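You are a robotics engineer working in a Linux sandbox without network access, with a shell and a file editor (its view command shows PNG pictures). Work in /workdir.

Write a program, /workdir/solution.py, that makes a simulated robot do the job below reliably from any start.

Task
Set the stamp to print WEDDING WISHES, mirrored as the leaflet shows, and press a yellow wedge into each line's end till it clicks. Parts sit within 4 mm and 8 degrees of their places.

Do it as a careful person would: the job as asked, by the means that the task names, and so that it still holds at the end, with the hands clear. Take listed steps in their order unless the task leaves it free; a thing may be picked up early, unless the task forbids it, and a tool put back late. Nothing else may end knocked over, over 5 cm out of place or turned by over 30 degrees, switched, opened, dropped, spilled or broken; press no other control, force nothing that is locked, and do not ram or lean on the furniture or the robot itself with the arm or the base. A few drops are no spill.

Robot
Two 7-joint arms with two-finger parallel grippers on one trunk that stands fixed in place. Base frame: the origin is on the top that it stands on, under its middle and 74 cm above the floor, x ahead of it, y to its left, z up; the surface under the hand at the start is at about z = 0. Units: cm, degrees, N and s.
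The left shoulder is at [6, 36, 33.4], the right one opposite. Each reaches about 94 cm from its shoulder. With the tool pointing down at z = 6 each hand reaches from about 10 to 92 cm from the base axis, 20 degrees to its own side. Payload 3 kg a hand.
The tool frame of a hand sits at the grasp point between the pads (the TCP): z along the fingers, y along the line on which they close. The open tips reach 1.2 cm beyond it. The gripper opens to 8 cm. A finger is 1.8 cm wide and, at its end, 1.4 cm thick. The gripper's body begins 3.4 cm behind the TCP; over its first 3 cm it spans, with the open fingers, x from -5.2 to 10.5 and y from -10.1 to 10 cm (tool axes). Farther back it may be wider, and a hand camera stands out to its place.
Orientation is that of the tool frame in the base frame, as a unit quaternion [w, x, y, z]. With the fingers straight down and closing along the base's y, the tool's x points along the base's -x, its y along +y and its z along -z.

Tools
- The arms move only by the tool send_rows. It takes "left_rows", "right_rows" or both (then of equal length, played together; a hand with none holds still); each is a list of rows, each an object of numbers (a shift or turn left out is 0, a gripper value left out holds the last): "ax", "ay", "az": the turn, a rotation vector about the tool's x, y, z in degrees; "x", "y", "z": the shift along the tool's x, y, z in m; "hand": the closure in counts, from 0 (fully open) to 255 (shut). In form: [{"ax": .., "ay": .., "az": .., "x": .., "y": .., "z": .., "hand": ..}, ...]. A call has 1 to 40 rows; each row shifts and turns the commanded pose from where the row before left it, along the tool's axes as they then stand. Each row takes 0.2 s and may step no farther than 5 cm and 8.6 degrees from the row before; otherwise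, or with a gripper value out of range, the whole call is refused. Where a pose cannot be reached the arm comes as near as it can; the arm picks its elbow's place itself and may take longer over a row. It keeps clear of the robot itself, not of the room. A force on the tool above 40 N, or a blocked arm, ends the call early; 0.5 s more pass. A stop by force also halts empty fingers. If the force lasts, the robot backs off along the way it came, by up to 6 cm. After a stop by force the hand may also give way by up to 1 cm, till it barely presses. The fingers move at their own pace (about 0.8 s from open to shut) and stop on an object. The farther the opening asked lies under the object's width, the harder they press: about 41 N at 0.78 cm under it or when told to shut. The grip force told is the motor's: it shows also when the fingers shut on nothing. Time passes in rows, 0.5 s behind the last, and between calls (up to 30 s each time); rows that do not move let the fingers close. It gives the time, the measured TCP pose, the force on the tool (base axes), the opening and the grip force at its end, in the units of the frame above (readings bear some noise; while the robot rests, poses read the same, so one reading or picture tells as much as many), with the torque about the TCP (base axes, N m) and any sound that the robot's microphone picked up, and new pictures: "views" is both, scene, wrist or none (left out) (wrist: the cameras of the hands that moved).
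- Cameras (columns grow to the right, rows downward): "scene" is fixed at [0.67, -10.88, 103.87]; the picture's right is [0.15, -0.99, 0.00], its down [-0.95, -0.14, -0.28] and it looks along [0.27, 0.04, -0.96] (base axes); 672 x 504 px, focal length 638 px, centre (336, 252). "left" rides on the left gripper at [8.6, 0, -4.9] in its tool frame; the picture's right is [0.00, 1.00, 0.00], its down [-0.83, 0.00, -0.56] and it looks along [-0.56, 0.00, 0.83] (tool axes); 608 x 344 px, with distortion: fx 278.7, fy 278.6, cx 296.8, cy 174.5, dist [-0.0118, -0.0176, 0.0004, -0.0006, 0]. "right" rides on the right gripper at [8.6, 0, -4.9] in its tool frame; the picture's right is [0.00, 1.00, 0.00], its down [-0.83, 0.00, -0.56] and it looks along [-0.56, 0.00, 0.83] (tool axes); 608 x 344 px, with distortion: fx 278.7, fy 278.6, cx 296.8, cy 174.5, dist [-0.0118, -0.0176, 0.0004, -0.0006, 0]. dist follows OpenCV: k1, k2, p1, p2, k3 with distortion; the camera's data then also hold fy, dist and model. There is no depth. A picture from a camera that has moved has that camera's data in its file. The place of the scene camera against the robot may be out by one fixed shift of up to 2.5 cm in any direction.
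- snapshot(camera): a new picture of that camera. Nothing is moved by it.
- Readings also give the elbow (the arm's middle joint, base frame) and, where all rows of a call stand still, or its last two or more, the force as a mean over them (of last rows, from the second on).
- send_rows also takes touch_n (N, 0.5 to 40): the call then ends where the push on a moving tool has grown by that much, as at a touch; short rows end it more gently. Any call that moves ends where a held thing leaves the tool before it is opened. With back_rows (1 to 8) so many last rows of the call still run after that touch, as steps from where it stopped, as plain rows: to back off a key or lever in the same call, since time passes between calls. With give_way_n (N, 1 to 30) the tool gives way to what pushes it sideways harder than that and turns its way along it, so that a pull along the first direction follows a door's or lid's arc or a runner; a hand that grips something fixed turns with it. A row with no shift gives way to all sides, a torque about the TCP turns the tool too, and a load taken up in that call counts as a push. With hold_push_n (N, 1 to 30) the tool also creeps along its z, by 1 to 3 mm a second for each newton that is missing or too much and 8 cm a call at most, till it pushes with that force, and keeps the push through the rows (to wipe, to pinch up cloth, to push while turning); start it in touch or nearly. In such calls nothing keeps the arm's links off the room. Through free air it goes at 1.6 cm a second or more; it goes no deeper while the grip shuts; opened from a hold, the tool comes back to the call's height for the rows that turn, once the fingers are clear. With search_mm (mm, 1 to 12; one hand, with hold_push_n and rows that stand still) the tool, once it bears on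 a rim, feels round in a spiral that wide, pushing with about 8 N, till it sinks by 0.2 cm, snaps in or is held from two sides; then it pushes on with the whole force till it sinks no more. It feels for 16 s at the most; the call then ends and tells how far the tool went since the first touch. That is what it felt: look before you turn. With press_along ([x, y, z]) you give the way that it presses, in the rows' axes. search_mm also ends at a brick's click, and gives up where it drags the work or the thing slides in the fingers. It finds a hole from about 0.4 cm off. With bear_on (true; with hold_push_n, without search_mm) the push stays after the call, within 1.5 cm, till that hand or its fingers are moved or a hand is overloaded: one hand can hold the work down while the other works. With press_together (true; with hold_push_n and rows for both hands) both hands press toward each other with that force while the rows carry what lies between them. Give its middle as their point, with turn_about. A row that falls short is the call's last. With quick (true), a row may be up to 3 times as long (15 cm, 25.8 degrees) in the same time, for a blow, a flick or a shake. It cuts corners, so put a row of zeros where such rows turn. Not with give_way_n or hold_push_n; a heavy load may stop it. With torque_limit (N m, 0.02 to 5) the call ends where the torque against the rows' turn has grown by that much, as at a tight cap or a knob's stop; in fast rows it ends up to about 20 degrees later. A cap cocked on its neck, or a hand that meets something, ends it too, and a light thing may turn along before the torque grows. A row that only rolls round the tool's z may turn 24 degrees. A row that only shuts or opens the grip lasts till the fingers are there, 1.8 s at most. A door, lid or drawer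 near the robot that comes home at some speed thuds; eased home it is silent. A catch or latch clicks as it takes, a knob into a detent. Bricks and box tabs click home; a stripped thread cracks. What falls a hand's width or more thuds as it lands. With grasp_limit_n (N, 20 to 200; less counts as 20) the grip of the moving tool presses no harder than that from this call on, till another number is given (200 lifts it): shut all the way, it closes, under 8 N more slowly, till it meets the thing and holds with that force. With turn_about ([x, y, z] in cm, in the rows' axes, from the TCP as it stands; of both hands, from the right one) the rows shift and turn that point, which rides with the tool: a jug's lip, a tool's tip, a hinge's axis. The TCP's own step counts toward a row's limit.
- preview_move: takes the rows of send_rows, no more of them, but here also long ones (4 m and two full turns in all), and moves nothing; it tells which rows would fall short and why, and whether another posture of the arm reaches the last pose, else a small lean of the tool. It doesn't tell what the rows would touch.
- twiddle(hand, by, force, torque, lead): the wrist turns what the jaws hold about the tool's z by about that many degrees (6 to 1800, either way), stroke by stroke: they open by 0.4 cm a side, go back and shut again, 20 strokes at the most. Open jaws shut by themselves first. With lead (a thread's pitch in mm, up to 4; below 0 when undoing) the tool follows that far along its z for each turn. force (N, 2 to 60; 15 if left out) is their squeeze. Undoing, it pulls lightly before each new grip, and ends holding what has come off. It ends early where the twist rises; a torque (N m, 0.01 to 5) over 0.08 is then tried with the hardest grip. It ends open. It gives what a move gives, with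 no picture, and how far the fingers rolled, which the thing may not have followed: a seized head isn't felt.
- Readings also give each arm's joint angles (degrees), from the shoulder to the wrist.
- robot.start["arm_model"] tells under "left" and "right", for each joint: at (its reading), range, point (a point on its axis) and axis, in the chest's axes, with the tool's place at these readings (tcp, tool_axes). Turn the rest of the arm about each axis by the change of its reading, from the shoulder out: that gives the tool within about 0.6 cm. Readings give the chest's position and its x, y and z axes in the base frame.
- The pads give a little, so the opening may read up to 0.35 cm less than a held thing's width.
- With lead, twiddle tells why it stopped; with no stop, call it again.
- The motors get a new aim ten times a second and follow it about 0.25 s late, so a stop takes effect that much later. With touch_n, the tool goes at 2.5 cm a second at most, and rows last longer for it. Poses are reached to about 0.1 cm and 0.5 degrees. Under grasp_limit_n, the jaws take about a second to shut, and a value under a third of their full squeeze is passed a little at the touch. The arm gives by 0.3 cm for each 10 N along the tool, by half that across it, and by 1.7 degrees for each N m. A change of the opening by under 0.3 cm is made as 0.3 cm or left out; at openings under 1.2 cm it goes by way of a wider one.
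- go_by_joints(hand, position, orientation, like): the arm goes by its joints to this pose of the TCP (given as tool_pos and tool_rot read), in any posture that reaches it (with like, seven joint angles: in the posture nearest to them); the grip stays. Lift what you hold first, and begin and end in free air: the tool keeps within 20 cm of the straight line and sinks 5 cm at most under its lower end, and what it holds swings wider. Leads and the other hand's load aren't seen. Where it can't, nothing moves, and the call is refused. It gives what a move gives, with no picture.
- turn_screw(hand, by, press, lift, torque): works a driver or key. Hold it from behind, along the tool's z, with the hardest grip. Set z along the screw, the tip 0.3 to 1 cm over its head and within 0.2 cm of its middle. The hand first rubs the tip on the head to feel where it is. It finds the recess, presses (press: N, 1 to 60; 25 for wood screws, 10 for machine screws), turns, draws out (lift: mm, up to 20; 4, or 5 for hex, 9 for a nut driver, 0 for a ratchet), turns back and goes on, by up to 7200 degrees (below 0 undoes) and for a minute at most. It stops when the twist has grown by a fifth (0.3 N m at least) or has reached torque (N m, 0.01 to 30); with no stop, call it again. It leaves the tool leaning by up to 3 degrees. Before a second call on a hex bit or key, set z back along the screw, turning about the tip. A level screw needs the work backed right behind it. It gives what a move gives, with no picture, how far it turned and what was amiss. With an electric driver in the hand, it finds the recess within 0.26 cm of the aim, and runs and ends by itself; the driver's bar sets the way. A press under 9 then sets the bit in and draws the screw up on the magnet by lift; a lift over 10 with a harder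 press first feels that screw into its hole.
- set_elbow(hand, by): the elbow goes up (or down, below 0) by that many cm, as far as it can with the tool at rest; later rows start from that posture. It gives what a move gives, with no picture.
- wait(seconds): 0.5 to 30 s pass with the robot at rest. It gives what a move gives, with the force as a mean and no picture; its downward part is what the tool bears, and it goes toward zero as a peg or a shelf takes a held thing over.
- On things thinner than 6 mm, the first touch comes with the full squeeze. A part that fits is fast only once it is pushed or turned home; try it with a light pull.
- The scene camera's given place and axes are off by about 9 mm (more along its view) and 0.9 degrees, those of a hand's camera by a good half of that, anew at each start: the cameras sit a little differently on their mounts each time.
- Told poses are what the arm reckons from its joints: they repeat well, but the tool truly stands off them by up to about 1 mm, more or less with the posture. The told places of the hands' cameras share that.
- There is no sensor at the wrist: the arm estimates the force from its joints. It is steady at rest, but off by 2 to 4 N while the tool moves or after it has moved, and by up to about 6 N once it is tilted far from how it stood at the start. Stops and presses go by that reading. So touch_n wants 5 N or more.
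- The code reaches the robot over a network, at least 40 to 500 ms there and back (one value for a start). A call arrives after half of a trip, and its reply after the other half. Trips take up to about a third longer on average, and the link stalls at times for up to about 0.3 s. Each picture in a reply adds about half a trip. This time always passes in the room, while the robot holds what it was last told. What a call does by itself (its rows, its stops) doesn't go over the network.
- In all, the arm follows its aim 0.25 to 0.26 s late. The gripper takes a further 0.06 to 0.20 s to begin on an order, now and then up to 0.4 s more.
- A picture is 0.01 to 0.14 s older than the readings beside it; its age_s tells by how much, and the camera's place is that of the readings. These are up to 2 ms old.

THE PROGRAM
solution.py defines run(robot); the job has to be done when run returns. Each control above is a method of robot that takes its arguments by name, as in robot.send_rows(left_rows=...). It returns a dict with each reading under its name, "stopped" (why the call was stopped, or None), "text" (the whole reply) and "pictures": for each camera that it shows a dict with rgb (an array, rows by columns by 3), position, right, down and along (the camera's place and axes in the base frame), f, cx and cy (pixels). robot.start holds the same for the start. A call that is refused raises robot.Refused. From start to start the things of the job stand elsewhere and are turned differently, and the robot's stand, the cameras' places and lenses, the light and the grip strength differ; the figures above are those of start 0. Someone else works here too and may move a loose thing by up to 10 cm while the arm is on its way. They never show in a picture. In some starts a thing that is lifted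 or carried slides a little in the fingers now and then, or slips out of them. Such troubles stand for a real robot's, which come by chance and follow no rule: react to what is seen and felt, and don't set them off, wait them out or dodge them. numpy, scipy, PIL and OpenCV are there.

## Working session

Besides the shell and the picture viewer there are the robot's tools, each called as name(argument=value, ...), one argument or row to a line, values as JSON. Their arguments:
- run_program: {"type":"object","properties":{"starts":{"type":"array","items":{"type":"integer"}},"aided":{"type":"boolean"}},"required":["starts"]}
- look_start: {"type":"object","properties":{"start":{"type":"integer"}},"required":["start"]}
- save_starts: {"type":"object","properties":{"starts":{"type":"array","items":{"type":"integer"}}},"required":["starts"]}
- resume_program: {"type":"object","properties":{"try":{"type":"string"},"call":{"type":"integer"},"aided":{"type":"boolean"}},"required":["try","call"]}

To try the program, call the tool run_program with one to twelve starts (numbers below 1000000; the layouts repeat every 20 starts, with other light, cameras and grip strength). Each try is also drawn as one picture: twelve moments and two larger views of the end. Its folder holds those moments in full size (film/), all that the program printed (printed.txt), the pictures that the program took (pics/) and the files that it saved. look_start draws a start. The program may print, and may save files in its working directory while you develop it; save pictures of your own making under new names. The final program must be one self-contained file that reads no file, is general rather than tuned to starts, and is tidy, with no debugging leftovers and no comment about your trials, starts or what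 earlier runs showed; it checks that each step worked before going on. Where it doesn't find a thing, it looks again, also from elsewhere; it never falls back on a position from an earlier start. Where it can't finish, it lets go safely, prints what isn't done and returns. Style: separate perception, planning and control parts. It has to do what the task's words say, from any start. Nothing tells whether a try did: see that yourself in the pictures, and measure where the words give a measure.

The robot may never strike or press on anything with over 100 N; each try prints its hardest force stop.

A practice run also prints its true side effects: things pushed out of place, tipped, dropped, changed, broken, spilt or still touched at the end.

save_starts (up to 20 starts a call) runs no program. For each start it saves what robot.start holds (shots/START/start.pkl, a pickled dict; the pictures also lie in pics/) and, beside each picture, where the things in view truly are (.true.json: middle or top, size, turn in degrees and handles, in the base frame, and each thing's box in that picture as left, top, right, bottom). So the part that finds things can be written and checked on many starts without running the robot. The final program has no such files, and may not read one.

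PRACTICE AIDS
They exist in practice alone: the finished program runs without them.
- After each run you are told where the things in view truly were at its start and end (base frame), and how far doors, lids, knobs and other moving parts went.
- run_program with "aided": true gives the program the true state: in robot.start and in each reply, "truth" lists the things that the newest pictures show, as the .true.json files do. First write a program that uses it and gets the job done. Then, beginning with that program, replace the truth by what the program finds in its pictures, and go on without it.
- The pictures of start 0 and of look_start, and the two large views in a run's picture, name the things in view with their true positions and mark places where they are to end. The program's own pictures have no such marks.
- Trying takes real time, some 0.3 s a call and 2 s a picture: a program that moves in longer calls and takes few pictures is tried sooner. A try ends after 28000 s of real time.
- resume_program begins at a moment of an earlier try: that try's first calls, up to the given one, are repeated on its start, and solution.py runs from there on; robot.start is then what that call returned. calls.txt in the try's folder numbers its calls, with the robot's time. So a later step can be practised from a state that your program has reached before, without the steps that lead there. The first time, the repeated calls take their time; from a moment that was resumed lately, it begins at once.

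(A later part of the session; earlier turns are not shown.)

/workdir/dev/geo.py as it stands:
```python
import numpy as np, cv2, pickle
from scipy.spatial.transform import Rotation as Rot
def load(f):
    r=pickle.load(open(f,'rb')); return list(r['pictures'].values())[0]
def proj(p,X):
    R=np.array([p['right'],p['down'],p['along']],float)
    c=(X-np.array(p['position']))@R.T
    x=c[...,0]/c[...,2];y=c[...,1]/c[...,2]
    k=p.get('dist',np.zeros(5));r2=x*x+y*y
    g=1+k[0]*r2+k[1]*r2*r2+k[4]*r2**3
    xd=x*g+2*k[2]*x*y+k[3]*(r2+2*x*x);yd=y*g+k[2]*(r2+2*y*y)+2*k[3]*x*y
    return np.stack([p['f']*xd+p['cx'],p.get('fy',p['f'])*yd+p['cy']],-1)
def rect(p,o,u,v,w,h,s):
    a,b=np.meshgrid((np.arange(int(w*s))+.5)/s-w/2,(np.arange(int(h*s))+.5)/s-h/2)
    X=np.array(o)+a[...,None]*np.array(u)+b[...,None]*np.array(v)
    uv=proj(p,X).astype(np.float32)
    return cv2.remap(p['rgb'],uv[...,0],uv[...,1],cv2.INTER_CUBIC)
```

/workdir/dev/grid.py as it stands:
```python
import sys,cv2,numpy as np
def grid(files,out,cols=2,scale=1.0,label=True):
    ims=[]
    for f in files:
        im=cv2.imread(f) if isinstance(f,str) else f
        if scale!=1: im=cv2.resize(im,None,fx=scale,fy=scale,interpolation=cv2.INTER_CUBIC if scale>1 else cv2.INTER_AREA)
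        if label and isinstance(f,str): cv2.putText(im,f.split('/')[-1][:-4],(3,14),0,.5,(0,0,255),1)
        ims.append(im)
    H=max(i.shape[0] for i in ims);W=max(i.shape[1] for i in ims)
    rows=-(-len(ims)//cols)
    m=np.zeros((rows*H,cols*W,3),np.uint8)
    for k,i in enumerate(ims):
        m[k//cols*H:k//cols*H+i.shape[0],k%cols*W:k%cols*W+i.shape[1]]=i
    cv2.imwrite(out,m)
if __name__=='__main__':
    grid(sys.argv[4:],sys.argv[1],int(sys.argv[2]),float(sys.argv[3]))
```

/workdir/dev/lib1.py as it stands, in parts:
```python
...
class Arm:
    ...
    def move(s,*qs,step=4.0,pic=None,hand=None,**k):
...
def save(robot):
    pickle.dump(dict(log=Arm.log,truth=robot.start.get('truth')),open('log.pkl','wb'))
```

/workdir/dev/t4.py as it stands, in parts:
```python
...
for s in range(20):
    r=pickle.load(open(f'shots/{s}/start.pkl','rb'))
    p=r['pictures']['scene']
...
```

View /workdir/tmp/g.png

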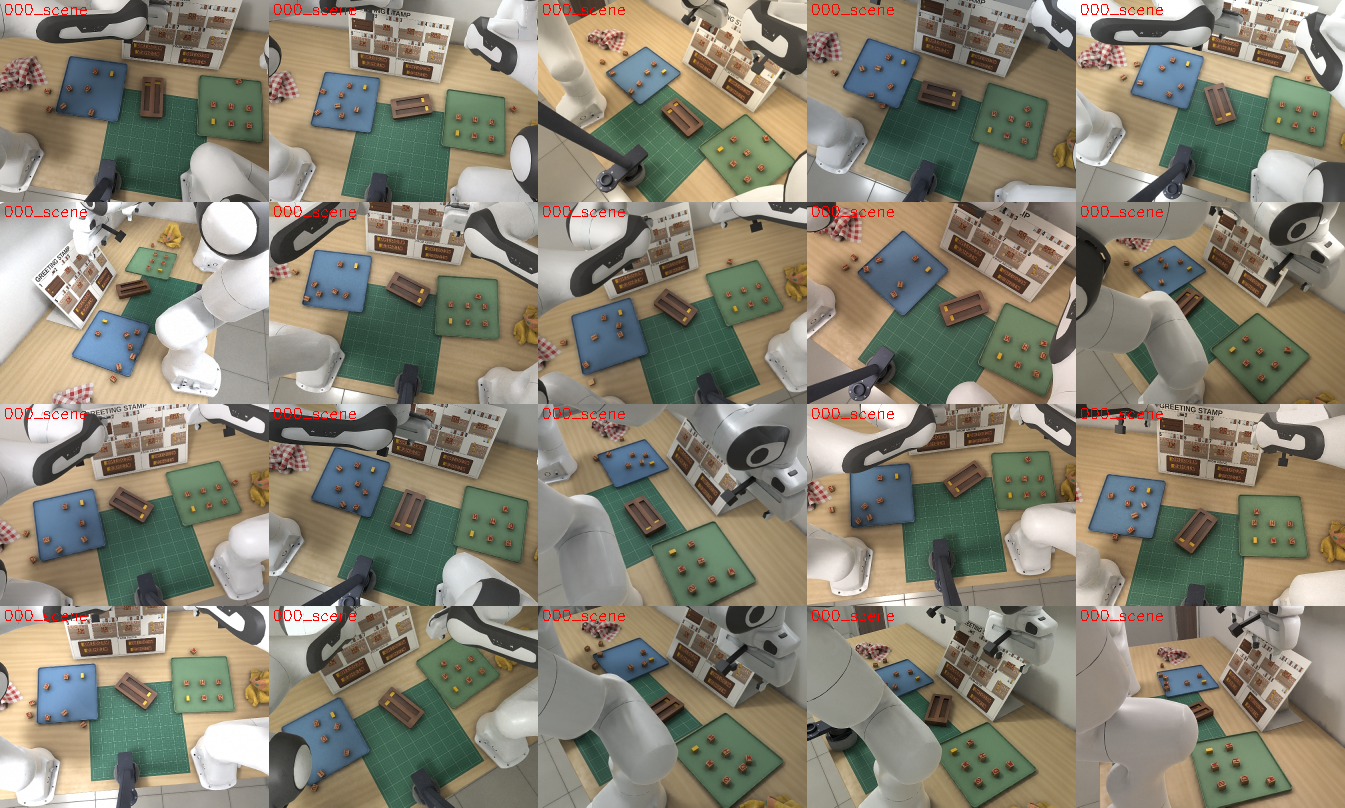

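```bash
cd /workdir && cp dev/lib1.py solution.py && cat >> solution.py <<'E'
def run(robot):
    L,Rr=Arm(robot,'left'),Arm(robot,'right')
    import io,contextlib
    with contextlib.redirect_stdout(open('out.txt','w')):
        print(L.p,Rr.p)
        for a,sg in((Rr,-1),(L,1)):
            a.move([33,a.p[1],a.p[2],0,0],[28,sg*12+a.p[1]*.2,27,0,0] if sg<0 and 0 else [36,sg*36,25,0,0],step=2.5)
        Rr.move([30,-10,25,40,-20],[30,0,28,20,-70],pic='a',step=2.5)
        Rr.move([25,5,30,60,-75],pic='a',step=2.5)
        Rr.move([30,0,28,20,-70],[30,-10,25,40,-20],[36,-36,25,0,0],step=2.5)
        L.move([30,10,25,-40,-20],[25,-5,30,-60,-75],pic='a',step=2.5)
    save(robot)
E
```

```text
(no output)
```

run_program(
  starts=[38,13,19,4],
)

```text
start 38: the program ran to its end; ended at 24 s after 6 calls; force stops 0; side effects: none; picture: runs/010_start38/film.png
truly, at the start (base frame, cm): type holder middle [37.9, -8.4, 1.4], turned 44.0 degrees; letter w block middle [28.6, -36.0, 1.5], turned -92.0 degrees; letter e block middle [31.4, 40.1, 1.1], turned -127.0 degrees; letter d block middle [34.8, -43.7, 1.5], turned -96.0 degrees; letter d block middle [37.3, 41.0, 1.1], turned -115.0 degrees; letter i block middle [30.2, 16.0, 1.5], turned -54.0 degrees; letter n block middle [36.2, -29.8, 1.5], turned -92.0 degrees; letter g block middle [42.5, 23.0, 1.5], turned -97.0 degrees; letter w block middle [40.6, -44.6, 1.5], turned -5.0 degrees; letter i block middle [35.8, 25.5, 1.5], turned 107.0 degrees; letter s block middle [27.9, -43.0, 1.5], turned -87.0 degrees; letter h block middle [35.5, -36.7, 1.5], turned -99.0 degrees; letter e block middle [24.5, 32.1, 1.5], turned -108.0 degrees; letter s block middle [27.3, 20.4, 1.5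], turned -128.0 degrees; locking wedge middle [42.5, 16.0, 1.3], turned -90.0 degrees; locking wedge middle [29.3, -29.1, 1.3], turned -96.0 degrees
truly, at the end (base frame, cm): type holder middle [37.9, -8.4, 1.4], turned 44.0 degrees; letter w block middle [28.6, -36.0, 1.5], turned -92.0 degrees; letter e block middle [31.4, 40.1, 1.1], turned -127.0 degrees; letter d block middle [34.8, -43.7, 1.5], turned -96.0 degrees; letter d block middle [37.3, 41.0, 1.1], turned -115.0 degrees; letter i block middle [30.2, 16.0, 1.5], turned -54.0 degrees; letter n block middle [36.2, -29.8, 1.5], turned -92.0 degrees; letter g block middle [42.5, 23.0, 1.5], turned -97.0 degrees; letter w block middle [40.6, -44.6, 1.5], turned -5.0 degrees; letter i block middle [35.8, 25.5, 1.5], turned 107.0 degrees; letter s block middle [27.9, -43.0, 1.5], turned -87.0 degrees; letter h block middle [35.5, -36.7, 1.5], turned -99.0 degrees; letter e block middle [24.5, 32.1, 1.5], turned -108.0 degrees; letter s block middle [27.3, 20.4, 1.5], turned -128.0 degrees; locking wedge middle [42.5, 16.0, 1.3], turned -90.0 degrees; locking wedge middle [29.3, -29.1, 1.3], turned -96.0 degrees

start 13: the program ran to its end; ended at 22 s after 6 calls; force stops 0; side effects: none; picture: runs/010_start13/film.png
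truly, at the start (base frame, cm): type holder middle [32.5, -13.5, 1.4], turned -61.0 degrees; letter w block middle [23.1, -38.4, 1.5], turned -89.0 degrees; letter e block middle [19.0, 31.7, 1.5], turned -51.0 degrees; letter d block middle [29.7, -45.8, 1.5], turned -93.0 degrees; letter d block middle [26.7, 22.6, 1.5], turned -163.0 degrees; letter i block middle [24.8, 42.6, 1.1], turned 104.0 degrees; letter n block middle [30.5, -31.8, 1.5], turned -89.0 degrees; letter g block middle [36.6, 22.1, 1.5], turned -97.0 degrees; letter w block middle [38.8, -41.8, 1.5], turned -64.0 degrees; letter i block middle [20.0, 27.2, 1.5], turned 109.0 degrees; letter s block middle [22.7, -45.4, 1.5], turned -84.0 degrees; letter h block middle [30.1, -38.8, 1.5], turned -96.0 degrees; letter e block middle [33.9, 42.7, 1.1], turned 112.0 degrees; letter s block middle [24.8, 28.9, 1.5], turned -139.0 degrees; locking wedge middle [36.6, 15.1, 1.3], turned -90.0 degrees; locking wedge middle [23.6, -31.4, 1.3], turned -93.0 degrees
truly, at the end (base frame, cm): type holder middle [32.5, -13.5, 1.4], turned -61.0 degrees; letter e block middle [19.0, 31.7, 1.5], turned -51.0 degrees; letter d block middle [29.7, -45.8, 1.5], turned -93.0 degrees; letter d block middle [26.7, 22.6, 1.5], turned -163.0 degrees; letter i block middle [24.8, 42.6, 1.1], turned 104.0 degrees; letter n block middle [30.5, -31.8, 1.5], turned -89.0 degrees; letter g block middle [36.6, 22.1, 1.5], turned -97.0 degrees; letter w block middle [38.8, -41.8, 1.5], turned -64.0 degrees; letter s block middle [22.7, -45.4, 1.5], turned -84.0 degrees; letter h block middle [30.1, -38.8, 1.5], turned -96.0 degrees; letter e block middle [33.9, 42.7, 1.1], turned 112.0 degrees; locking wedge middle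 [36.6, 15.1, 1.3], turned -90.0 degrees; green letter tray middle [30.1, -38.8, 0.6], turned -93.0 degrees; stamp leaflet middle [56.8, -11.3, 13.3], turned -87.0 degrees; blue letter tray middle [29.6, 22.1, 0.6], turned -90.0 degrees

start 19: the program ran to its end; ended at 25 s after 6 calls; force stops 0; side effects: none; picture: runs/010_start19/film.png
truly, at the start (base frame, cm): type holder middle [29.0, 3.6, 1.4], turned -164.0 degrees; letter w block middle [28.1, -24.6, 1.5], turned -92.0 degrees; letter e block middle [25.2, 31.3, 1.5], turned 156.0 degrees; letter d block middle [34.2, -32.3, 1.5], turned -96.0 degrees; letter d block middle [34.9, 28.7, 1.5], turned 101.0 degrees; letter i block middle [26.2, 37.2, 1.5], turned 35.0 degrees; letter n block middle [35.8, -18.4, 1.5], turned -92.0 degrees; letter g block middle [43.0, 33.5, 1.5], turned -97.0 degrees; letter w block middle [41.3, -35.3, 1.5], turned 91.0 degrees; letter i block middle [24.4, 41.4, 1.5], turned -91.0 degrees; letter s block middle [27.3, -31.5, 1.5], turned -87.0 degrees; letter h block middle [35.0, -25.3, 1.5], turned -99.0 degrees; letter e block middle [24.6, 27.1, 1.5], turned -79.0 degrees; letter s block middle [27.6, 53.0, 1.1], turned 164.0 degrees; locking wedge middle [43.0, 26.5, 1.3], turned -90.0 degrees; locking wedge middle [28.9, -17.6, 1.3], turned -96.0 degrees
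truly, at the end (base frame, cm): type holder middle [29.0, 3.6, 1.4], turned -164.0 degrees; letter w block middle [28.1, -24.6, 1.5], turned -92.0 degrees; letter e block middle [25.2, 31.3, 1.5], turned 156.0 degrees; letter d block middle [34.2, -32.3, 1.5], turned -96.0 degrees; letter d block middle [34.9, 28.7, 1.5], turned 101.0 degrees; letter i block middle [26.2, 37.2, 1.5], turned 35.0 degrees; letter n block middle [35.8, -18.4, 1.5], turned -92.0 degrees; letter g block middle [43.0, 33.5, 1.5], turned -97.0 degrees; letter w block middle [41.3, -35.3, 1.5], turned 91.0 degrees; letter i block middle [24.4, 41.4, 1.5], turned -91.0 degrees; letter s block middle [27.3, -31.5, 1.5], turned -87.0 degrees; letter h block middle [35.0, -25.3, 1.5], turned -99.0 degrees; letter e block middle [24.6, 27.1, 1.5], turned -79.0 degrees; letter s block middle [27.6, 53.0, 1.1], turned 164.0 degrees; locking wedge middle [43.0, 26.5, 1.3], turned -90.0 degrees; locking wedge middle [28.9, -17.6, 1.3], turned -96.0 degrees

start 4: the program ran to its end; ended at 23 s after 6 calls; force stops 1, the hardest at 41 N; side effects: none; picture: runs/010_start4/film.png
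truly, at the start (base frame, cm): type holder middle [29.1, -7.0, 1.4], turned 34.0 degrees; letter w block middle [29.0, -39.5, 1.5], turned -86.0 degrees; letter e block middle [32.0, 11.1, 1.5], turned -112.0 degrees; letter d block middle [36.0, -46.5, 1.5], turned -90.0 degrees; letter d block middle [37.9, 21.8, 1.5], turned 152.0 degrees; letter i block middle [28.6, 28.5, 1.5], turned -173.0 degrees; letter n block middle [36.0, -32.5, 1.5], turned -86.0 degrees; letter g block middle [43.0, 18.5, 1.5], turned -97.0 degrees; letter w block middle [51.3, -41.2, 1.1], turned -170.0 degrees; letter i block middle [29.2, 36.8, 1.1], turned 55.0 degrees; letter s block middle [29.0, -46.5, 1.5], turned -81.0 degrees; letter h block middle [36.0, -39.5, 1.5], turned -93.0 degrees; letter e block middle [27.1, 14.8, 1.5], turned 169.0 degrees; letter s block middle [36.7, 33.6, 1.1], turned 36.0 degrees; locking wedge middle [43.0, 11.5, 1.3], turned -90.0 degrees; locking wedge middle [29.0, -32.5, 1.3], turned -90.0 degrees
truly, at the end (base frame, cm): type holder middle [29.1, -7.0, 1.4], turned 34.0 degrees; letter w block middle [29.0, -39.5, 1.5], turned -86.0 degrees; letter e block middle [32.0, 11.1, 1.5], turned -112.0 degrees; letter d block middle [36.0, -46.5, 1.5], turned -90.0 degrees; letter d block middle [37.9, 21.8, 1.5], turned 152.0 degrees; letter i block middle [28.6, 28.5, 1.5], turned -173.0 degrees; letter n block middle [36.0, -32.5, 1.5], turned -86.0 degrees; letter g block middle [43.0, 18.5, 1.5], turned -97.0 degrees; letter w block middle [51.3, -41.2, 1.1], turned -170.0 degrees; letter i block middle [29.2, 36.8, 1.1], turned 55.0 degrees; letter s block middle [29.0, -46.5, 1.5], turned -81.0 degrees; letter h block middle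 [36.0, -39.5, 1.5], turned -93.0 degrees; letter e block middle [27.1, 14.8, 1.5], turned 169.0 degrees; letter s block middle [36.7, 33.6, 1.1], turned 36.0 degrees; locking wedge middle [43.0, 11.5, 1.3], turned -90.0 degrees; locking wedge middle [29.0, -32.5, 1.3], turned -90.0 degrees
```

```bash
cd /workdir && cat runs/010_start4/out.txt | cut -c1-330; python3 dev/grid.py tmp/g.png 3 0.7 $(for s in 38 13 19 4; do ls runs/010_start$s/pics/*.png | grep -v 000_; done)
```

```text
[41.01  1.6  34.07] [ 45.84 -35.03  30.  ]
right -> [ 36. -36.  25.   0.   0.] err [-0.03 -0.01 -0.03] [ 0.1  0.2 -0.1] None t 2.4 F [0.6, 1.0, 0.2] j [0.2, -40.2, -0.2, 168.2, -0.3, 52.2, 0.1] open 8.0 []
left -> [36. 36. 25.  0.  0.] err [-0.01 -0.09  0.12] [ 0.2 -0.1  0.1] None t 6.7 F [0.7, 0.3, 1.7] j [16.7, -42.1, -18.7, 167.8, -15.3, 53.7, 11.7] open 8.0 []
right -> [ 30.   0.  28.  20. -70.] err [ 0.07 -0.08  0.03] [ 0.2 -0.   0.2] None t 11.3 F [-1.2, 0.4, -0.6] j [-13.1, -45.2, 103.1, 163.1, 67.4, -27.0, 13.5] open 8.0 []
right -> [ 25.   5.  30.  60. -75.] err [ 3.59 -3.63 -1.46] [27.6  3.6  8.2] None t 12.4 F [-0.5, 2.8, 0.1] j [-10.1, -55.9, 89.6, 172.8, 14.1, -32.8, 55.8] open 8.0 []
right -> [ 36. -36.  25.   0.   0.] err [-11.09  19.49  -0.57] [  0.8 -14.7  -7.8] None t 16.4 F [0.2, 0.8, 1.0] j [-2.4, -98.8, 67.2, 173.7, 67.6, 86.5, -4.4] open 8.0 []
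left -> [ 25.  -5.  30. -60. -75.] err [ 0.58  1.46 -0.27] [-0.1  0.3  1.1] stopped in row 20 (left hand): the force on the tool passed its limit at 41 N (the readings are from after the stop) (hand on the other arm); the commanded pose is now the measured one t 22.7 F [0.9, 5.5, 0.1] j [3.7, -76.0, 84.3, 164.2, 161.0, 39.2, -91
```

View /workdir/tmp/g.png

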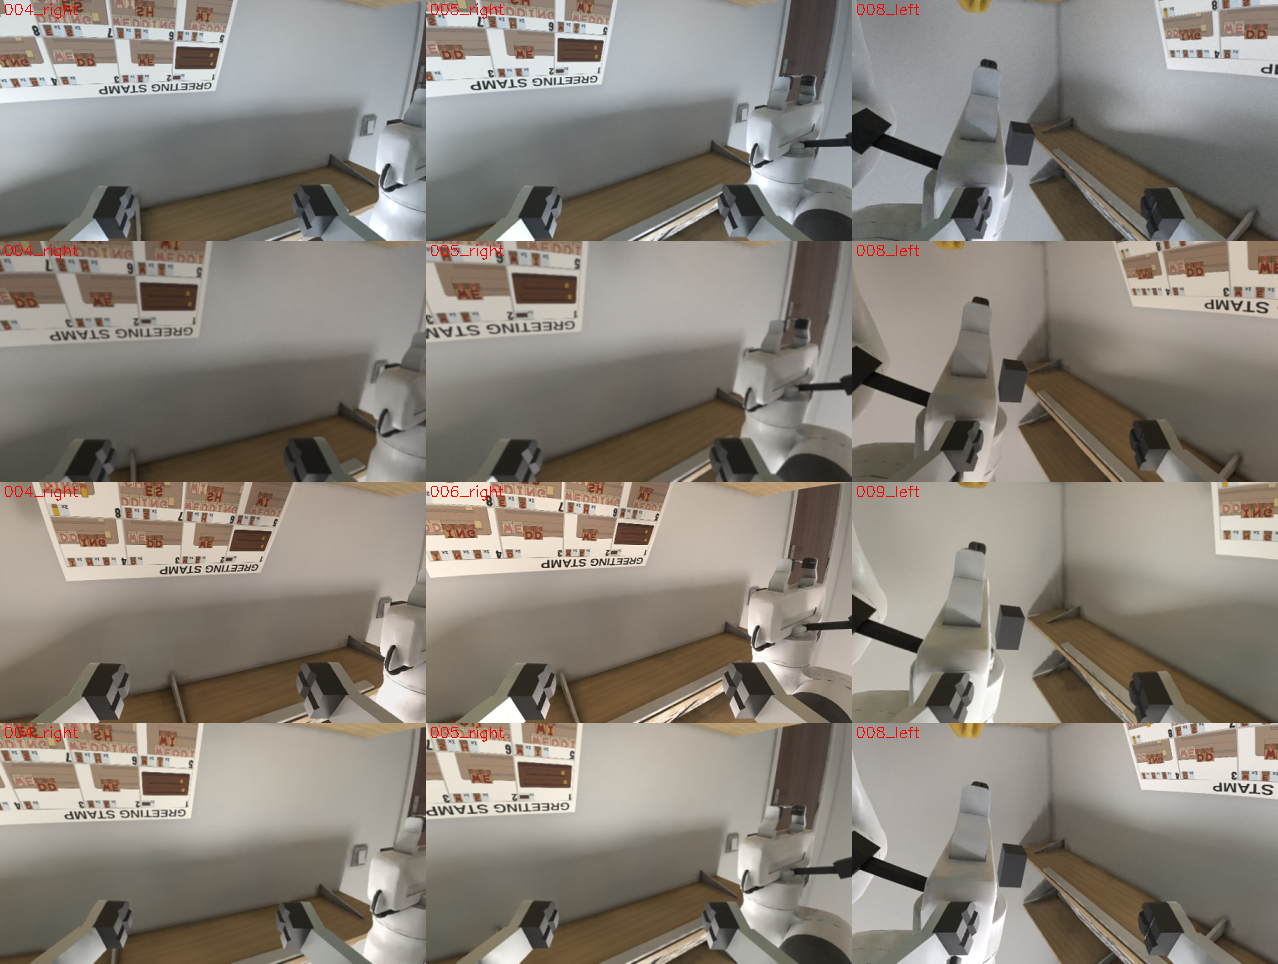

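```bash
cd /workdir && cat > dev/t5.py <<'E'
import pickle,numpy as np,cv2,sys
sys.path.insert(0,'dev')
from geo import *
out=[]
for s in (13,38):
    L=pickle.load(open(f'runs/010_start{s}/log.pkl','rb'))['log']
    for k,h,r in L[1:]:
        p=r['pictures'][h]
        print(s,h,np.round(p['position'],1),np.round(p['along'],2))
        out.append(cv2.resize(p['rgb'][...,::-1],None,fx=1.2,fy=1.2))
cv2.imwrite('tmp/g.png',np.vstack([np.hstack(out[:2]),np.hstack(out[2:])]))
E
python3 dev/t5.py; cat runs/010_start13/out.txt runs/010_start38/out.txt| cut -c1-250
```

```text
13 right [22.2 -2.5 22.1] [0.82 0.5  0.27]
13 left [22.   2.6 22.8] [ 0.46 -0.83  0.33]
38 right [22.4 -2.4 22. ] [0.83 0.49 0.27]
38 left [22.1  2.5 22.8] [ 0.45 -0.83  0.33]
[40.72  4.97 32.29] [ 41.55 -35.63  29.19]
right -> [ 36. -36.  25.   0.   0.] err [-0.01 -0.03  0.01] [0.  0.1 0. ] None t 2.0 F [-1.1, -2.3, -1.3] j [-1.4, -40.2, 1.5, 168.2, 1.2, 52.1, -1.1] open 8.0 []
left -> [36. 36. 25.  0.  0.] err [0.05 0.09 0.03] [0.2 0.1 0. ] None t 6.1 F [0.1, -1.0, -0.4] j [13.8, -41.3, -15.8, 167.9, -12.8, 53.2, 9.5] open 8.0 []
right -> [ 30.   0.  28.  20. -70.] err [-0.02 -0.07  0.03] [ 0.1 -0.2  0.1] None t 10.8 F [0.0, -0.7, -3.6] j [-13.4, -44.5, 103.4, 163.0, 67.9, -27.9, 12.8] open 8.0 []
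right -> [ 25.   5.  30.  60. -75.] err [ 3.54 -3.62 -1.46] [27.4  3.4  8.4] None t 12.1 F [-0.3, -0.9, -3.1] j [-10.0, -55.7, 89.8, 172.8, 14.6, -32.9, 55.6] open 8.0 []
right -> [ 36. -36.  25.   0.   0.] err [-11.04  19.57  -0.62] [  0.8 -15.   -7.7] None t 16.1 F [-0.7, -1.3, -2.6] j [-2.3, -98.7, 67.4, 173.6, 67.7, 86.2, -4.1] open 8.0 []
left -> [ 25.  -5.  30. -60. -75.] err [ 0.39  1.5  -0.14] [0.4 0.  1.2] None t 22.2 F [4.8, 33.9, -6.0] j [4.1, -77.3, 84.6, 164.7, 160.9, 39.9, -90.1] open 7.65 []
[54.94 12.61 24.7 ] [ 50.18 -44.7   26.41]
right -> [ 36. -36.  25.   0.   0.] err [-0.05  0.02 -0.02] [0.2 0.  0. ] None t 2.8 F [1.1, 0.4, -0.3] j [-5.5, -40.6, 6.4, 168.3, 5.0, 52.2, -3.7] open 8.01 []
left -> [36. 36. 25.  0.  0.] err [-0.05  0.02  0.04] [0.2 0.  0. ] None t 7.3 F [-0.4, 1.4, -1.0] j [21.8, -43.4, -24.6, 167.6, -20.3, 54.9, 15.4] open 8.01 []
right -> [ 30.   0.  28.  20. -70.] err [ 0.1  -0.05 -0.05] [-0.1 -0.1  0.1] None t 12.0 F [-0.5, 1.7, -2.9] j [-14.1, -43.5, 103.6, 163.2, 66.6, -28.9, 13.5] open 8.01 []
right -> [ 25.   5.  30.  60. -75.] err [ 3.66 -3.61 -1.47] [27.9  3.2  8.5] None t 13.3 F [1.9, 1.5, -0.7] j [-10.3, -55.8, 90.2, 172.5, 15.3, -32.6, 55.4] open 8.01 []
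right -> [ 36. -36.  25.   0.   0.] err [-11.09  19.51  -0.57] [  0.6 -14.7  -7.8] None t 17.3 F [0.8, 0.4, -0.8] j [-2.4, -98.8, 67.1, 173.7, 67.7, 86.5, -4.4] open 8.01 []
left -> [ 25.  -5.  30. -60. -75.] err [ 0.36  1.44 -0.1 ] [ 0.6 -0.3  1.2] None t 23.7 F [4.9, 34.8, -5.5] j [3.9, -80.8, 86.4, 165.0, 160.8, 41.3, -86.2] open 7.7 []
```

View /workdir/tmp/g.png

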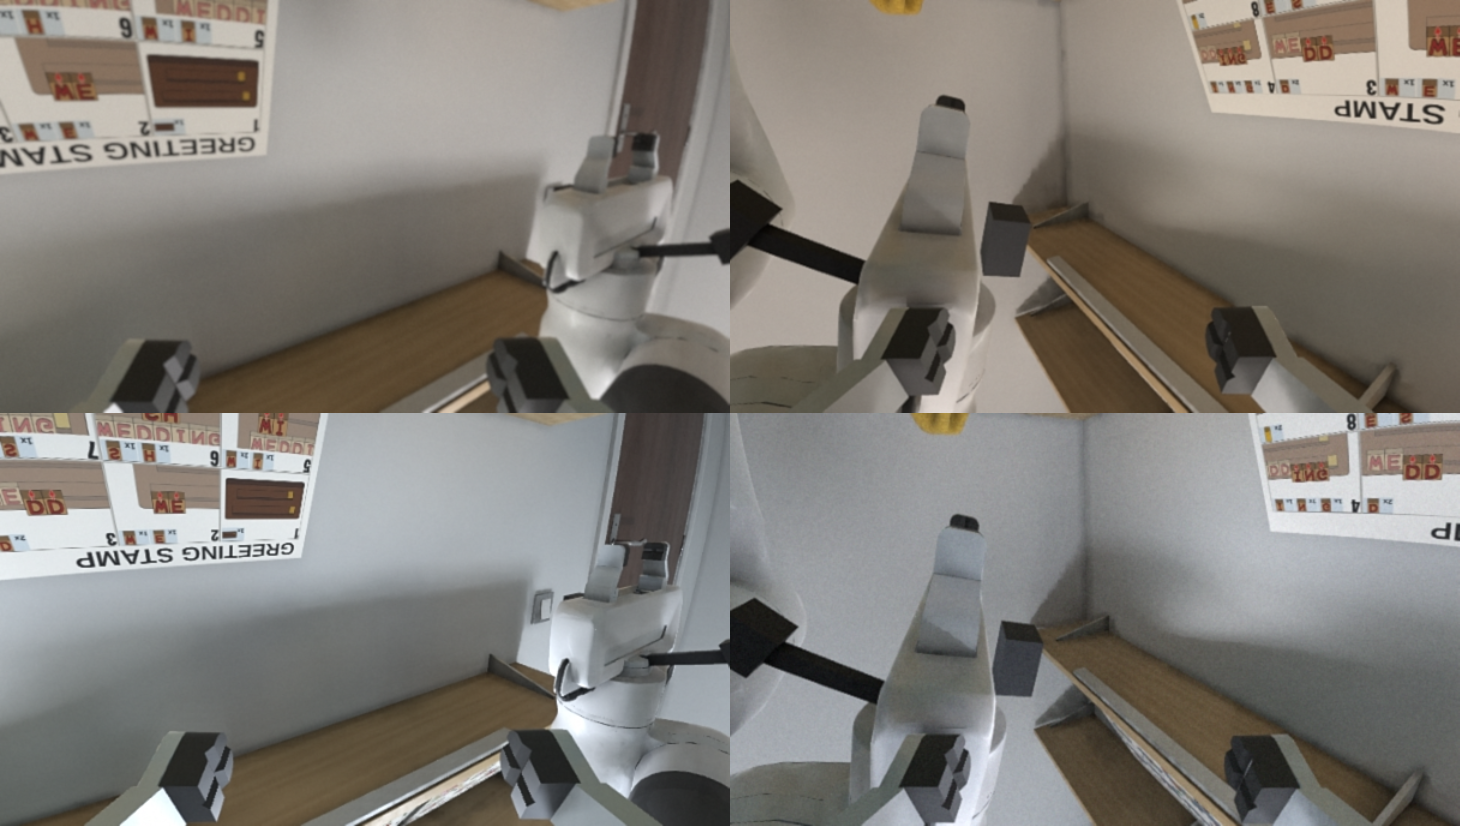

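```bash
cd /workdir && cat > dev/t5.py <<'E'
import pickle,numpy as np,cv2,sys,glob,json
sys.path.insert(0,'dev')
from geo import *
def ray(p,u,v):
    K=np.array([[p['f'],0,p['cx']],[0,p['fy'],p['cy']],[0,0,1]])
    x,y=cv2.undistortPoints(np.array([[[u,v]]],float),K,np.array(p['dist']))[0,0]
    return np.array(p['position']),x*np.array(p['right'])+y*np.array(p['down'])+np.array(p['along'])
def at(p,u,v,ax,val):
    o,d=ray(p,u,v);return o+d*(val-o[ax])/d[ax]
out=[]
for s in range(20):
    r=pickle.load(open(f'shots/{s}/start.pkl','rb'))
    p=r['pictures']['right']
    out.append(rect(p,[65,-20,0],[0,-1,0],[-1,0,0],100,50,3))
    for x in (60,70,80): cv2.line(out[-1],(0,int((90-x)*3)),(8,int((90-x)*3)),(255,0,0))
    cv2.putText(out[-1],str(s),(20,20),0,.6,(255,0,0))
cv2.imwrite('tmp/g.png',np.vstack([np.hstack(out[i:i+4]) for i in range(0,20,4)])[...,::-1])
for s,pts in ((13,[[(499,270),(200,382),(430,412),(520,368)],[(1088-730,220),(1360-730,400),(1030-730,228),(1050-730,265),(1190-730,410)]]),(38,[[(490,673-413),(225,768-413),(365,825-413),(510,747-413)],[(1108-730,631-413),(1385-730,808-413),(1040-730,630-413),(1075-730,675-413),(1200-730,820-413)]])):
    L=pickle.load(open(f'runs/010_start{s}/log.pkl','rb'))['log'][1:]
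    for (k,h,r),pp in zip(L,pts):
        p=r['pictures'][h]
        for u,v in pp: print(s,h,[at(p,u/1.2,v/1.2,2,z).round(1) for z in (55,60,65)])
E
python3 dev/t5.py
```

```text
13 right [array([63.3, 59.4, 55. ]), array([69.6, 68.8, 60. ]), array([75.8, 78.2, 65. ])]
13 right [array([62.6, -1.6, 55. ]), array([68.8, -1.4, 60. ]), array([74.9, -1.3, 65. ])]
13 right [array([43.9, 20.6, 55. ]), array([47.2, 24.1, 60. ]), array([50.5, 27.6, 65. ])]
13 right [array([42.6, 35.8, 55. ]), array([45.8, 41.7, 60. ]), array([48.9, 47.5, 65. ])]
13 left [array([ 62.9, -70.4,  55. ]), array([ 69.3, -81.8,  60. ]), array([ 75.6, -93.2,  65. ])]
13 left [array([61. , -6.2, 55. ]), array([67. , -7.6, 60. ]), array([73.1, -9. , 65. ])]
13 left [array([ 47.6, -73.4,  55. ]), array([ 51.6, -85.2,  60. ]), array([ 55.6, -97. ,  65. ])]
13 left [array([ 44.2, -52.8,  55. ]), array([ 47.6, -61.4,  60. ]), array([ 51.1, -70. ,  65. ])]
13 left [array([ 44.1, -15.3,  55. ]), array([ 47.6, -18.1,  60. ]), array([ 51. , -20.9,  65. ])]
38 right [array([68.5, 61.9, 55. ]), array([75.5, 71.7, 60. ]), array([82.4, 81.4, 65. ])]
38 right [array([66.5,  2.1, 55. ]), array([73.2,  2.7, 60. ]), array([79.9,  3.4, 65. ])]
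38 right [array([48.2, 14.1, 55. ]), array([52.1, 16.6, 60. ]), array([56. , 19.1, 65. ])]
38 right [array([48.5, 41.2, 55. ]), array([52.5, 47.8, 60. ]), array([56.4, 54.4, 65. ])]
38 left [array([ 67.5, -68.1,  55. ]), array([ 74.6, -79.1,  60. ]), array([ 81.6, -90. ,  65. ])]
38 left [array([64., -5., 55.]), array([70.6, -6.2, 60. ]), array([77.1, -7.4, 65. ])]
38 left [array([ 52.2, -78.5,  55. ]), array([ 56.8, -91.1,  60. ]), array([  61.5, -103.6,   65. ])]
38 left [array([ 48.7, -50.9,  55. ]), array([ 52.8, -59.2,  60. ]), array([ 56.9, -67.4,  65. ])]
38 left [array([ 45.3, -15. ,  55. ]), array([ 48.9, -17.7,  60. ]), array([ 52.5, -20.4,  65. ])]
```

View /workdir/tmp/g.png

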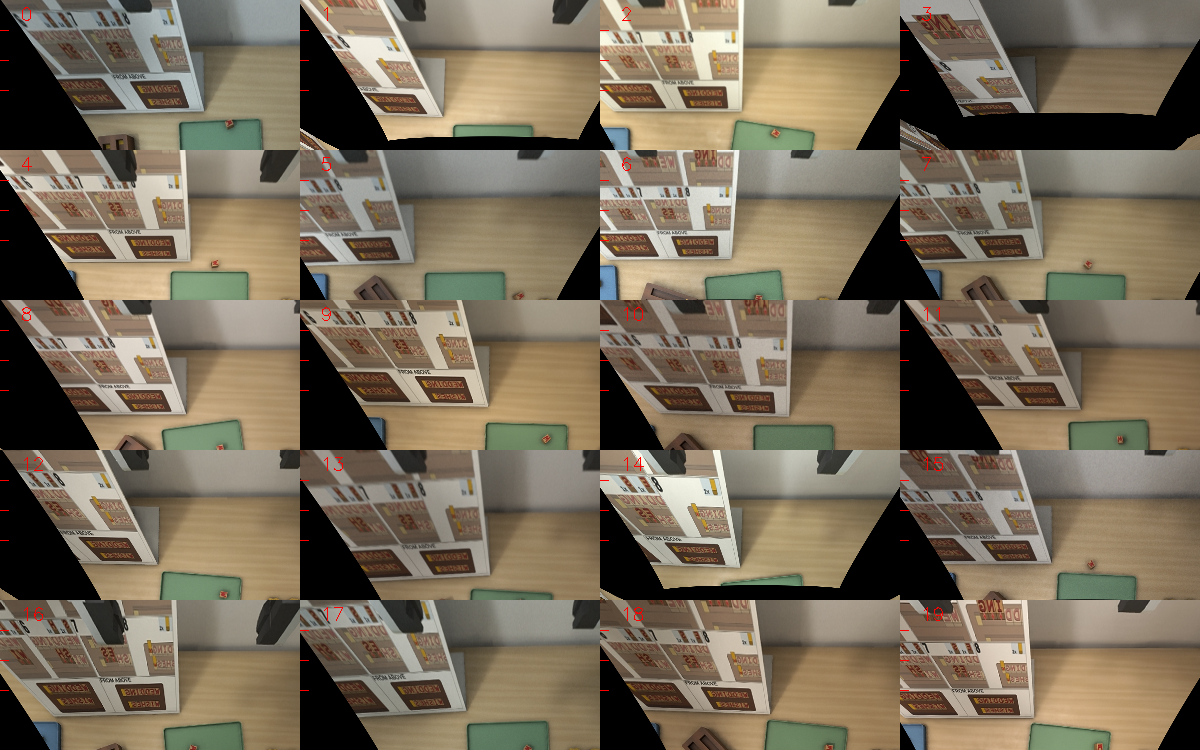

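```bash
cd /workdir && for s in 5 7 15 17 22 26 28 34 43; do echo == $s; python3 -c "
import json,glob
for h in ('left','right'):
    j=json.load(open(glob.glob('runs/009_start$s/pics/000_%s.json'%h)[0]));print(h,j['position'],end=' ')
print()"; head -3 runs/009_start$s/printed.txt | cut -c1-260; done; ls runs/009_start17/pics | head -5; python3 - <<'E'
import pickle
r=pickle.load(open('/workdir/shots/0/start.pkl','rb'))
print(r['arm_model'])
print(r.keys())
E
```

```text
== 5
left [35.91, 18.8, 40.13] right [36.35, -18.25, 37.15] 
left -> [40. 45. 36.  0.  0.] err [-0.04  0.06  0.05] [0.2 0.  0. ] None t 2.3 F [-0.7, -1.7, 0.8] j [19.4, -42.5, -29.5, 148.2, -20.3, 71.5, 3.4] open 7.99 []
right -> [ 40. -45.  36.   0.   0.] err [ 0.06  0.07 -0.01] [0. 0. 0.] None t 5.5 F [-0.3, 0.9, -0.6] j [40.4, -53.6, -44.4, 146.5, -34.9, 79.8, 17.2] open 7.99 []
right -> [ 45.39 -43.    21.17   0.    34.  ] err [ 0.02 -0.03 -0.02] [-0.1  0.2 -0.1] None t 8.5 F [-0.3, -0.5, -0.1] j [100.0, -17.9, -105.9, 128.6, -17.9, 82.7, 6.8] open 7.99 []
== 7
left [38.05, 13.23, 39.36] right [37.93, -25.46, 40.22] 
left -> [40. 45. 36.  0.  0.] err [-0.01  0.09 -0.07] [0.2 0.2 0.1] None t 2.6 F [0.1, -0.8, 1.4] j [32.8, -48.6, -39.8, 147.2, -29.4, 76.0, 11.7] open 8.0 []
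right -> [ 40. -45.  36.   0.   0.] err [-0.01  0.   -0.01] [-0.2 -0.1 -0.1] None t 4.7 F [1.4, 3.4, -0.4] j [-4.3, -37.2, -9.3, 149.1, -5.9, 67.9, -9.6] open 8.0 []
right -> [ 45.39 -43.    21.17   0.    34.  ] err [-0.01  0.05 -0.03] [-0.1 -0.   0.1] None t 6.7 F [2.6, -1.2, 1.1] j [-1.3, 5.0, -6.7, 129.5, -3.9, 79.4, -6.2] open 8.0 []
== 15
left [49.68, 5.71, 30.91] right [38.87, -31.86, 39.28] 
left -> [40. 45. 36.  0.  0.] err [ 18.2  -39.25  -5.71] [0.  0.1 0. ] stopped in row 3 (left hand): the arm was blocked; the commanded pose is now the measured one t 1.4 F [0.3, -0.2, -1.7] j [25.7, 11.0, 4.7, 108.7, -1.0, 60.4, 30.8] open 8.01 []
right -> [ 40. -45.  36.   0.   0.] err [-0.09 -0.02 -0.02] [-0.1 -0.1  0. ] None t 3.6 F [0.6, 1.5, -0.3] j [-6.8, -37.2, -7.1, 149.2, -4.6, 67.8, -10.8] open 8.01 []
right -> [ 45.39 -43.    21.17   0.    34.  ] err [-0.04  0.04 -0.03] [-0.   0.1  0.1] None t 5.8 F [-1.3, -1.0, -1.5] j [-4.2, 4.9, -3.8, 129.6, -4.2, 79.4, -5.8] open 8.01 []
== 17
left [57.47, -0.81, 34.49] right [30.38, -37.02, 35.16] 
left -> [40. 45. 36.  0.  0.] err [ 25.85 -45.61  -4.89] [-0.3  0.5  0. ] stopped in row 3 (left hand): the arm was blocked; the commanded pose is now the measured one t 1.0 F [0.6, -0.5, 0.3] j [27.9, 29.3, 4.6, 80.3, -2.4, 71.1, 32.8] open 8.0 []
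right -> [ 40. -45.  36.   0.   0.] err [ 0.02 -0.04  0.01] [-0.1  0.1 -0.1] None t 2.7 F [-0.1, 0.0, -1.0] j [-6.9, -36.9, -7.1, 148.9, -4.5, 68.0, -11.0] open 8.0 []
right -> [ 45.39 -43.    21.17   0.    34.  ] err [ 0.    0.01 -0.03] [-0.1 -0.1  0.2] None t 4.6 F [-1.0, -0.6, 0.0] j [-4.3, 4.9, -3.8, 129.5, -4.2, 79.3, -5.8] open 8.0 []
== 22
left [38.1, 13.25, 39.94] right [38.92, -21.06, 35.67] 
left -> [40. 45. 36.  0.  0.] err [-0.1  -0.04 -0.04] [0.2 0.  0.1] None t 2.6 F [0.9, -1.2, -1.1] j [33.1, -49.1, -39.7, 147.5, -29.7, 76.1, 12.2] open 8.01 []
right -> [ 40. -45.  36.   0.   0.] err [0.03 0.04 0.06] [0. 0. 0.] None t 5.9 F [-0.5, -0.7, -0.3] j [39.9, -53.3, -44.1, 146.5, -34.6, 79.6, 16.9] open 8.01 []
right -> [ 45.39 -43.    21.17   0.    34.  ] err [-0.09  0.01 -0.02] [-0.2  0.1  0.2] None t 8.8 F [0.4, 0.4, 0.7] j [97.1, -20.7, -102.6, 128.7, -20.1, 83.4, 9.3] open 8.01 []
== 26
left [35.12, 34.81, 37.25] right [51.59, -11.85, 35.63] 
left -> [40. 45. 36.  0.  0.] err [0.   0.04 0.02] [0.1 0.  0. ] None t 1.6 F [0.4, 0.0, -0.6] j [-4.1, -37.2, -9.4, 149.0, -6.1, 68.0, -9.4] open 8.0 []
right -> [ 40. -45.  36.   0.   0.] err [19.79 33.12 -4.92] [0.3 1.  0. ] stopped in row 2 (right hand): the arm was blocked (hand on something outside); the commanded pose is now the measured one t 2.7 F [0.8, 0.1, -0.2] j [18.7, 8.7, 5.7, 110.4, -0.9, 62.0, 
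right -> [ 45.39 -43.    21.17   0.    34.  ] err [ 0.01 -0.06  0.15] [ 0.1 -0.  -0.2] None t 5.5 F [2.2, 1.3, 0.4] j [0.9, 4.8, -9.0, 129.4, -4.0, 79.6, -6.6] open 8.0 []
== 28
left [32.33, -4.15, 38.8] right [36.4, -49.89, 36.55] 
left -> [40. 45. 36.  0.  0.] err [-0.01  0.02  0.  ] [ 0.1 -0.1 -0.1] None t 3.6 F [-1.2, 0.4, -1.4] j [16.0, -41.3, -26.6, 148.4, -18.2, 70.6, 1.6] open 8.0 []
right -> [ 40. -45.  36.   0.   0.] err [ 0.   -0.01  0.  ] [ 0.2 -0.2  0. ] None t 5.3 F [2.0, -0.7, 0.4] j [-17.9, -36.9, 2.7, 149.2, 1.7, 67.5, -16.4] open 8.0 []
right -> [ 45.39 -43.    21.17   0.    34.  ] err [-0.03 -0.04 -0.03] [-0.  -0.1 -0.4] None t 7.2 F [-1.0, 1.2, 0.5] j [-16.7, 4.9, 8.8, 129.6, -5.2, 79.3, -5.5] open 8.0 []
== 34
left [37.23, 15.96, 38.31] right [35.53, -19.96, 38.25] 
left -> [40. 45. 36.  0.  0.] err [0.   0.01 0.  ] [0.1 0.  0. ] None t 2.7 F [0.1, -0.9, 1.4] j [34.6, -49.9, -40.8, 147.2, -30.8, 76.8, 13.3] open 8.02 []
right -> [ 40. -45.  36.   0.   0.] err [-0.05  0.03 -0.07] [-0.1 -0.1  0.2] None t 5.4 F [-1.2, 1.0, 0.5] j [40.5, -54.1, -44.7, 146.7, -35.2, 79.9, 17.7] open 8.02 []
right -> [ 45.39 -43.    21.17   0.    34.  ] err [-0.07  0.01 -0.05] [-0.2 -0.   0.2] None t 7.6 F [-0.1, 0.5, -0.4] j [96.4, -22.1, -101.6, 128.7, -21.1, 83.7, 10.2] open 8.02 []
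== 43
left [50.11, 33.81, 34.44] right [53.23, -21.73, 35.05] 
left -> [40. 45. 36.  0.  0.] err [ 18.44 -11.15  -5.5 ] [0.  0.9 0. ] stopped in row 2 (left hand): the arm was blocked (hand on something outside); the commanded pose is now the measured one t 1.0 F [0.6, 3.0, 0.3] j [3.0, -1.8, -0.7, 124.6, 0.0, 58.1, 2.3] 
right -> [ 40. -45.  36.   0.   0.] err [21.72 23.32 -4.9 ] [0.1 0.3 0.1] stopped in row 2 (right hand): the arm was blocked (hand on something outside); the commanded pose is now the measured one t 2.0 F [0.8, 0.0, 1.5] j [9.5, 6.0, 5.1, 114.1, -0.6, 60.2, 14
right -> [ 45.39 -43.    21.17   0.    34.  ] err [-0.11 -0.02  0.01] [-0.2  0.3 -0.1] None t 4.4 F [1.5, 2.0, 1.2] j [-2.5, 5.0, -5.6, 129.4, -4.0, 79.7, -6.3] open 7.99 []
000_left.json
000_left.png
000_right.json
000_right.png
000_scene.json
{'left': {'at': [37.68, 5.44, 4.6, 114.93, -0.49, 59.59, 42.54], 'range': [[-164.0, 164.0], [-99.0, 99.0], [-164.0, 164.0], [6.0, 174.0], [-164.0, 164.0], [-33.0, 179.0], [-209.0, 119.0]], 'point': [[6.0, 36.0, 0.0], [6.0, 36.0, 0.0], [8.37, 34.17, 31.46], [14.45, 28.64, 30.68], [42.0, 3.49, 18.39], [42.0, 3.49, 18.39], [48.49, -2.47, 7.7]], 'axis': [[0.0, 0.0, -1.0], [0.6112, 0.7914, 0.0], [-0.0751, 0.058, -0.9955], [0.6724, 0.7401, -0.0076], [-0.6361, 0.5831, 0.5054], [0.6756, 0.7372, -0.0002], [-0.0005, 0.0007, 1.0]], 'slides': [False, False, False, False, False, False, False], 'tcp': [48.49, -2.47, -2.3], 'tool_axes': [[-1.0, -0.0007, -0.0005], [-0.0007, 1.0, -0.0007], [0.0005, -0.0007, -1.0]]}, 'right': {'at': [-22.21, -37.3, -0.05, 153.43, -0.04, 63.89, -22.21], 'range': [[-164.0, 164.0], [-99.0, 99.0], [-164.0, 164.0], [6.0, 174.0], [-164.0, 164.0], [-33.0, 179.0], [-209.0, 119.0]], 'point': [[6.0, -36.0, 0.0], [6.0, -36.0, 0.0], [-11.73, -28.76, 25.14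], [-5.66, -31.25, 30.14], [29.62, -45.67, 20.63], [29.62, -45.67, 20.63], [37.76, -49.0, 9.93]], 'axis': [[0.0, 0.0, 1.0], [0.378, 0.9258, 0.0], [-0.5611, 0.2291, 0.7954], [0.3786, 0.9255, 0.0006], [0.831, -0.3397, -0.4404], [0.3783, 0.9257, -0.0001], [-0.0004, 0.0, -1.0]], 'slides': [False, False, False, False, False, False, False], 'tcp': [37.75, -49.0, -0.07], 'tool_axes': [[-1.0, 0.0003, 0.0004], [0.0003, 1.0, 0.0], [-0.0004, 0.0, -1.0]]}}
dict_keys(['stopped', 'text', 'time', 'left_tool_pos', 'left_tool_rot', 'left_wrist_force', 'left_ft_torque', 'left_opening', 'left_gripper_force', 'left_joint angles', 'left_elbow', 'right_tool_pos', 'right_tool_rot', 'right_wrist_force', 'right_ft_torque', 'right_opening', 'right_gripper_force', 'right_joint angles', 'right_elbow', 'chest position', 'chest axes', 'pictures', 'arm_model'])
```

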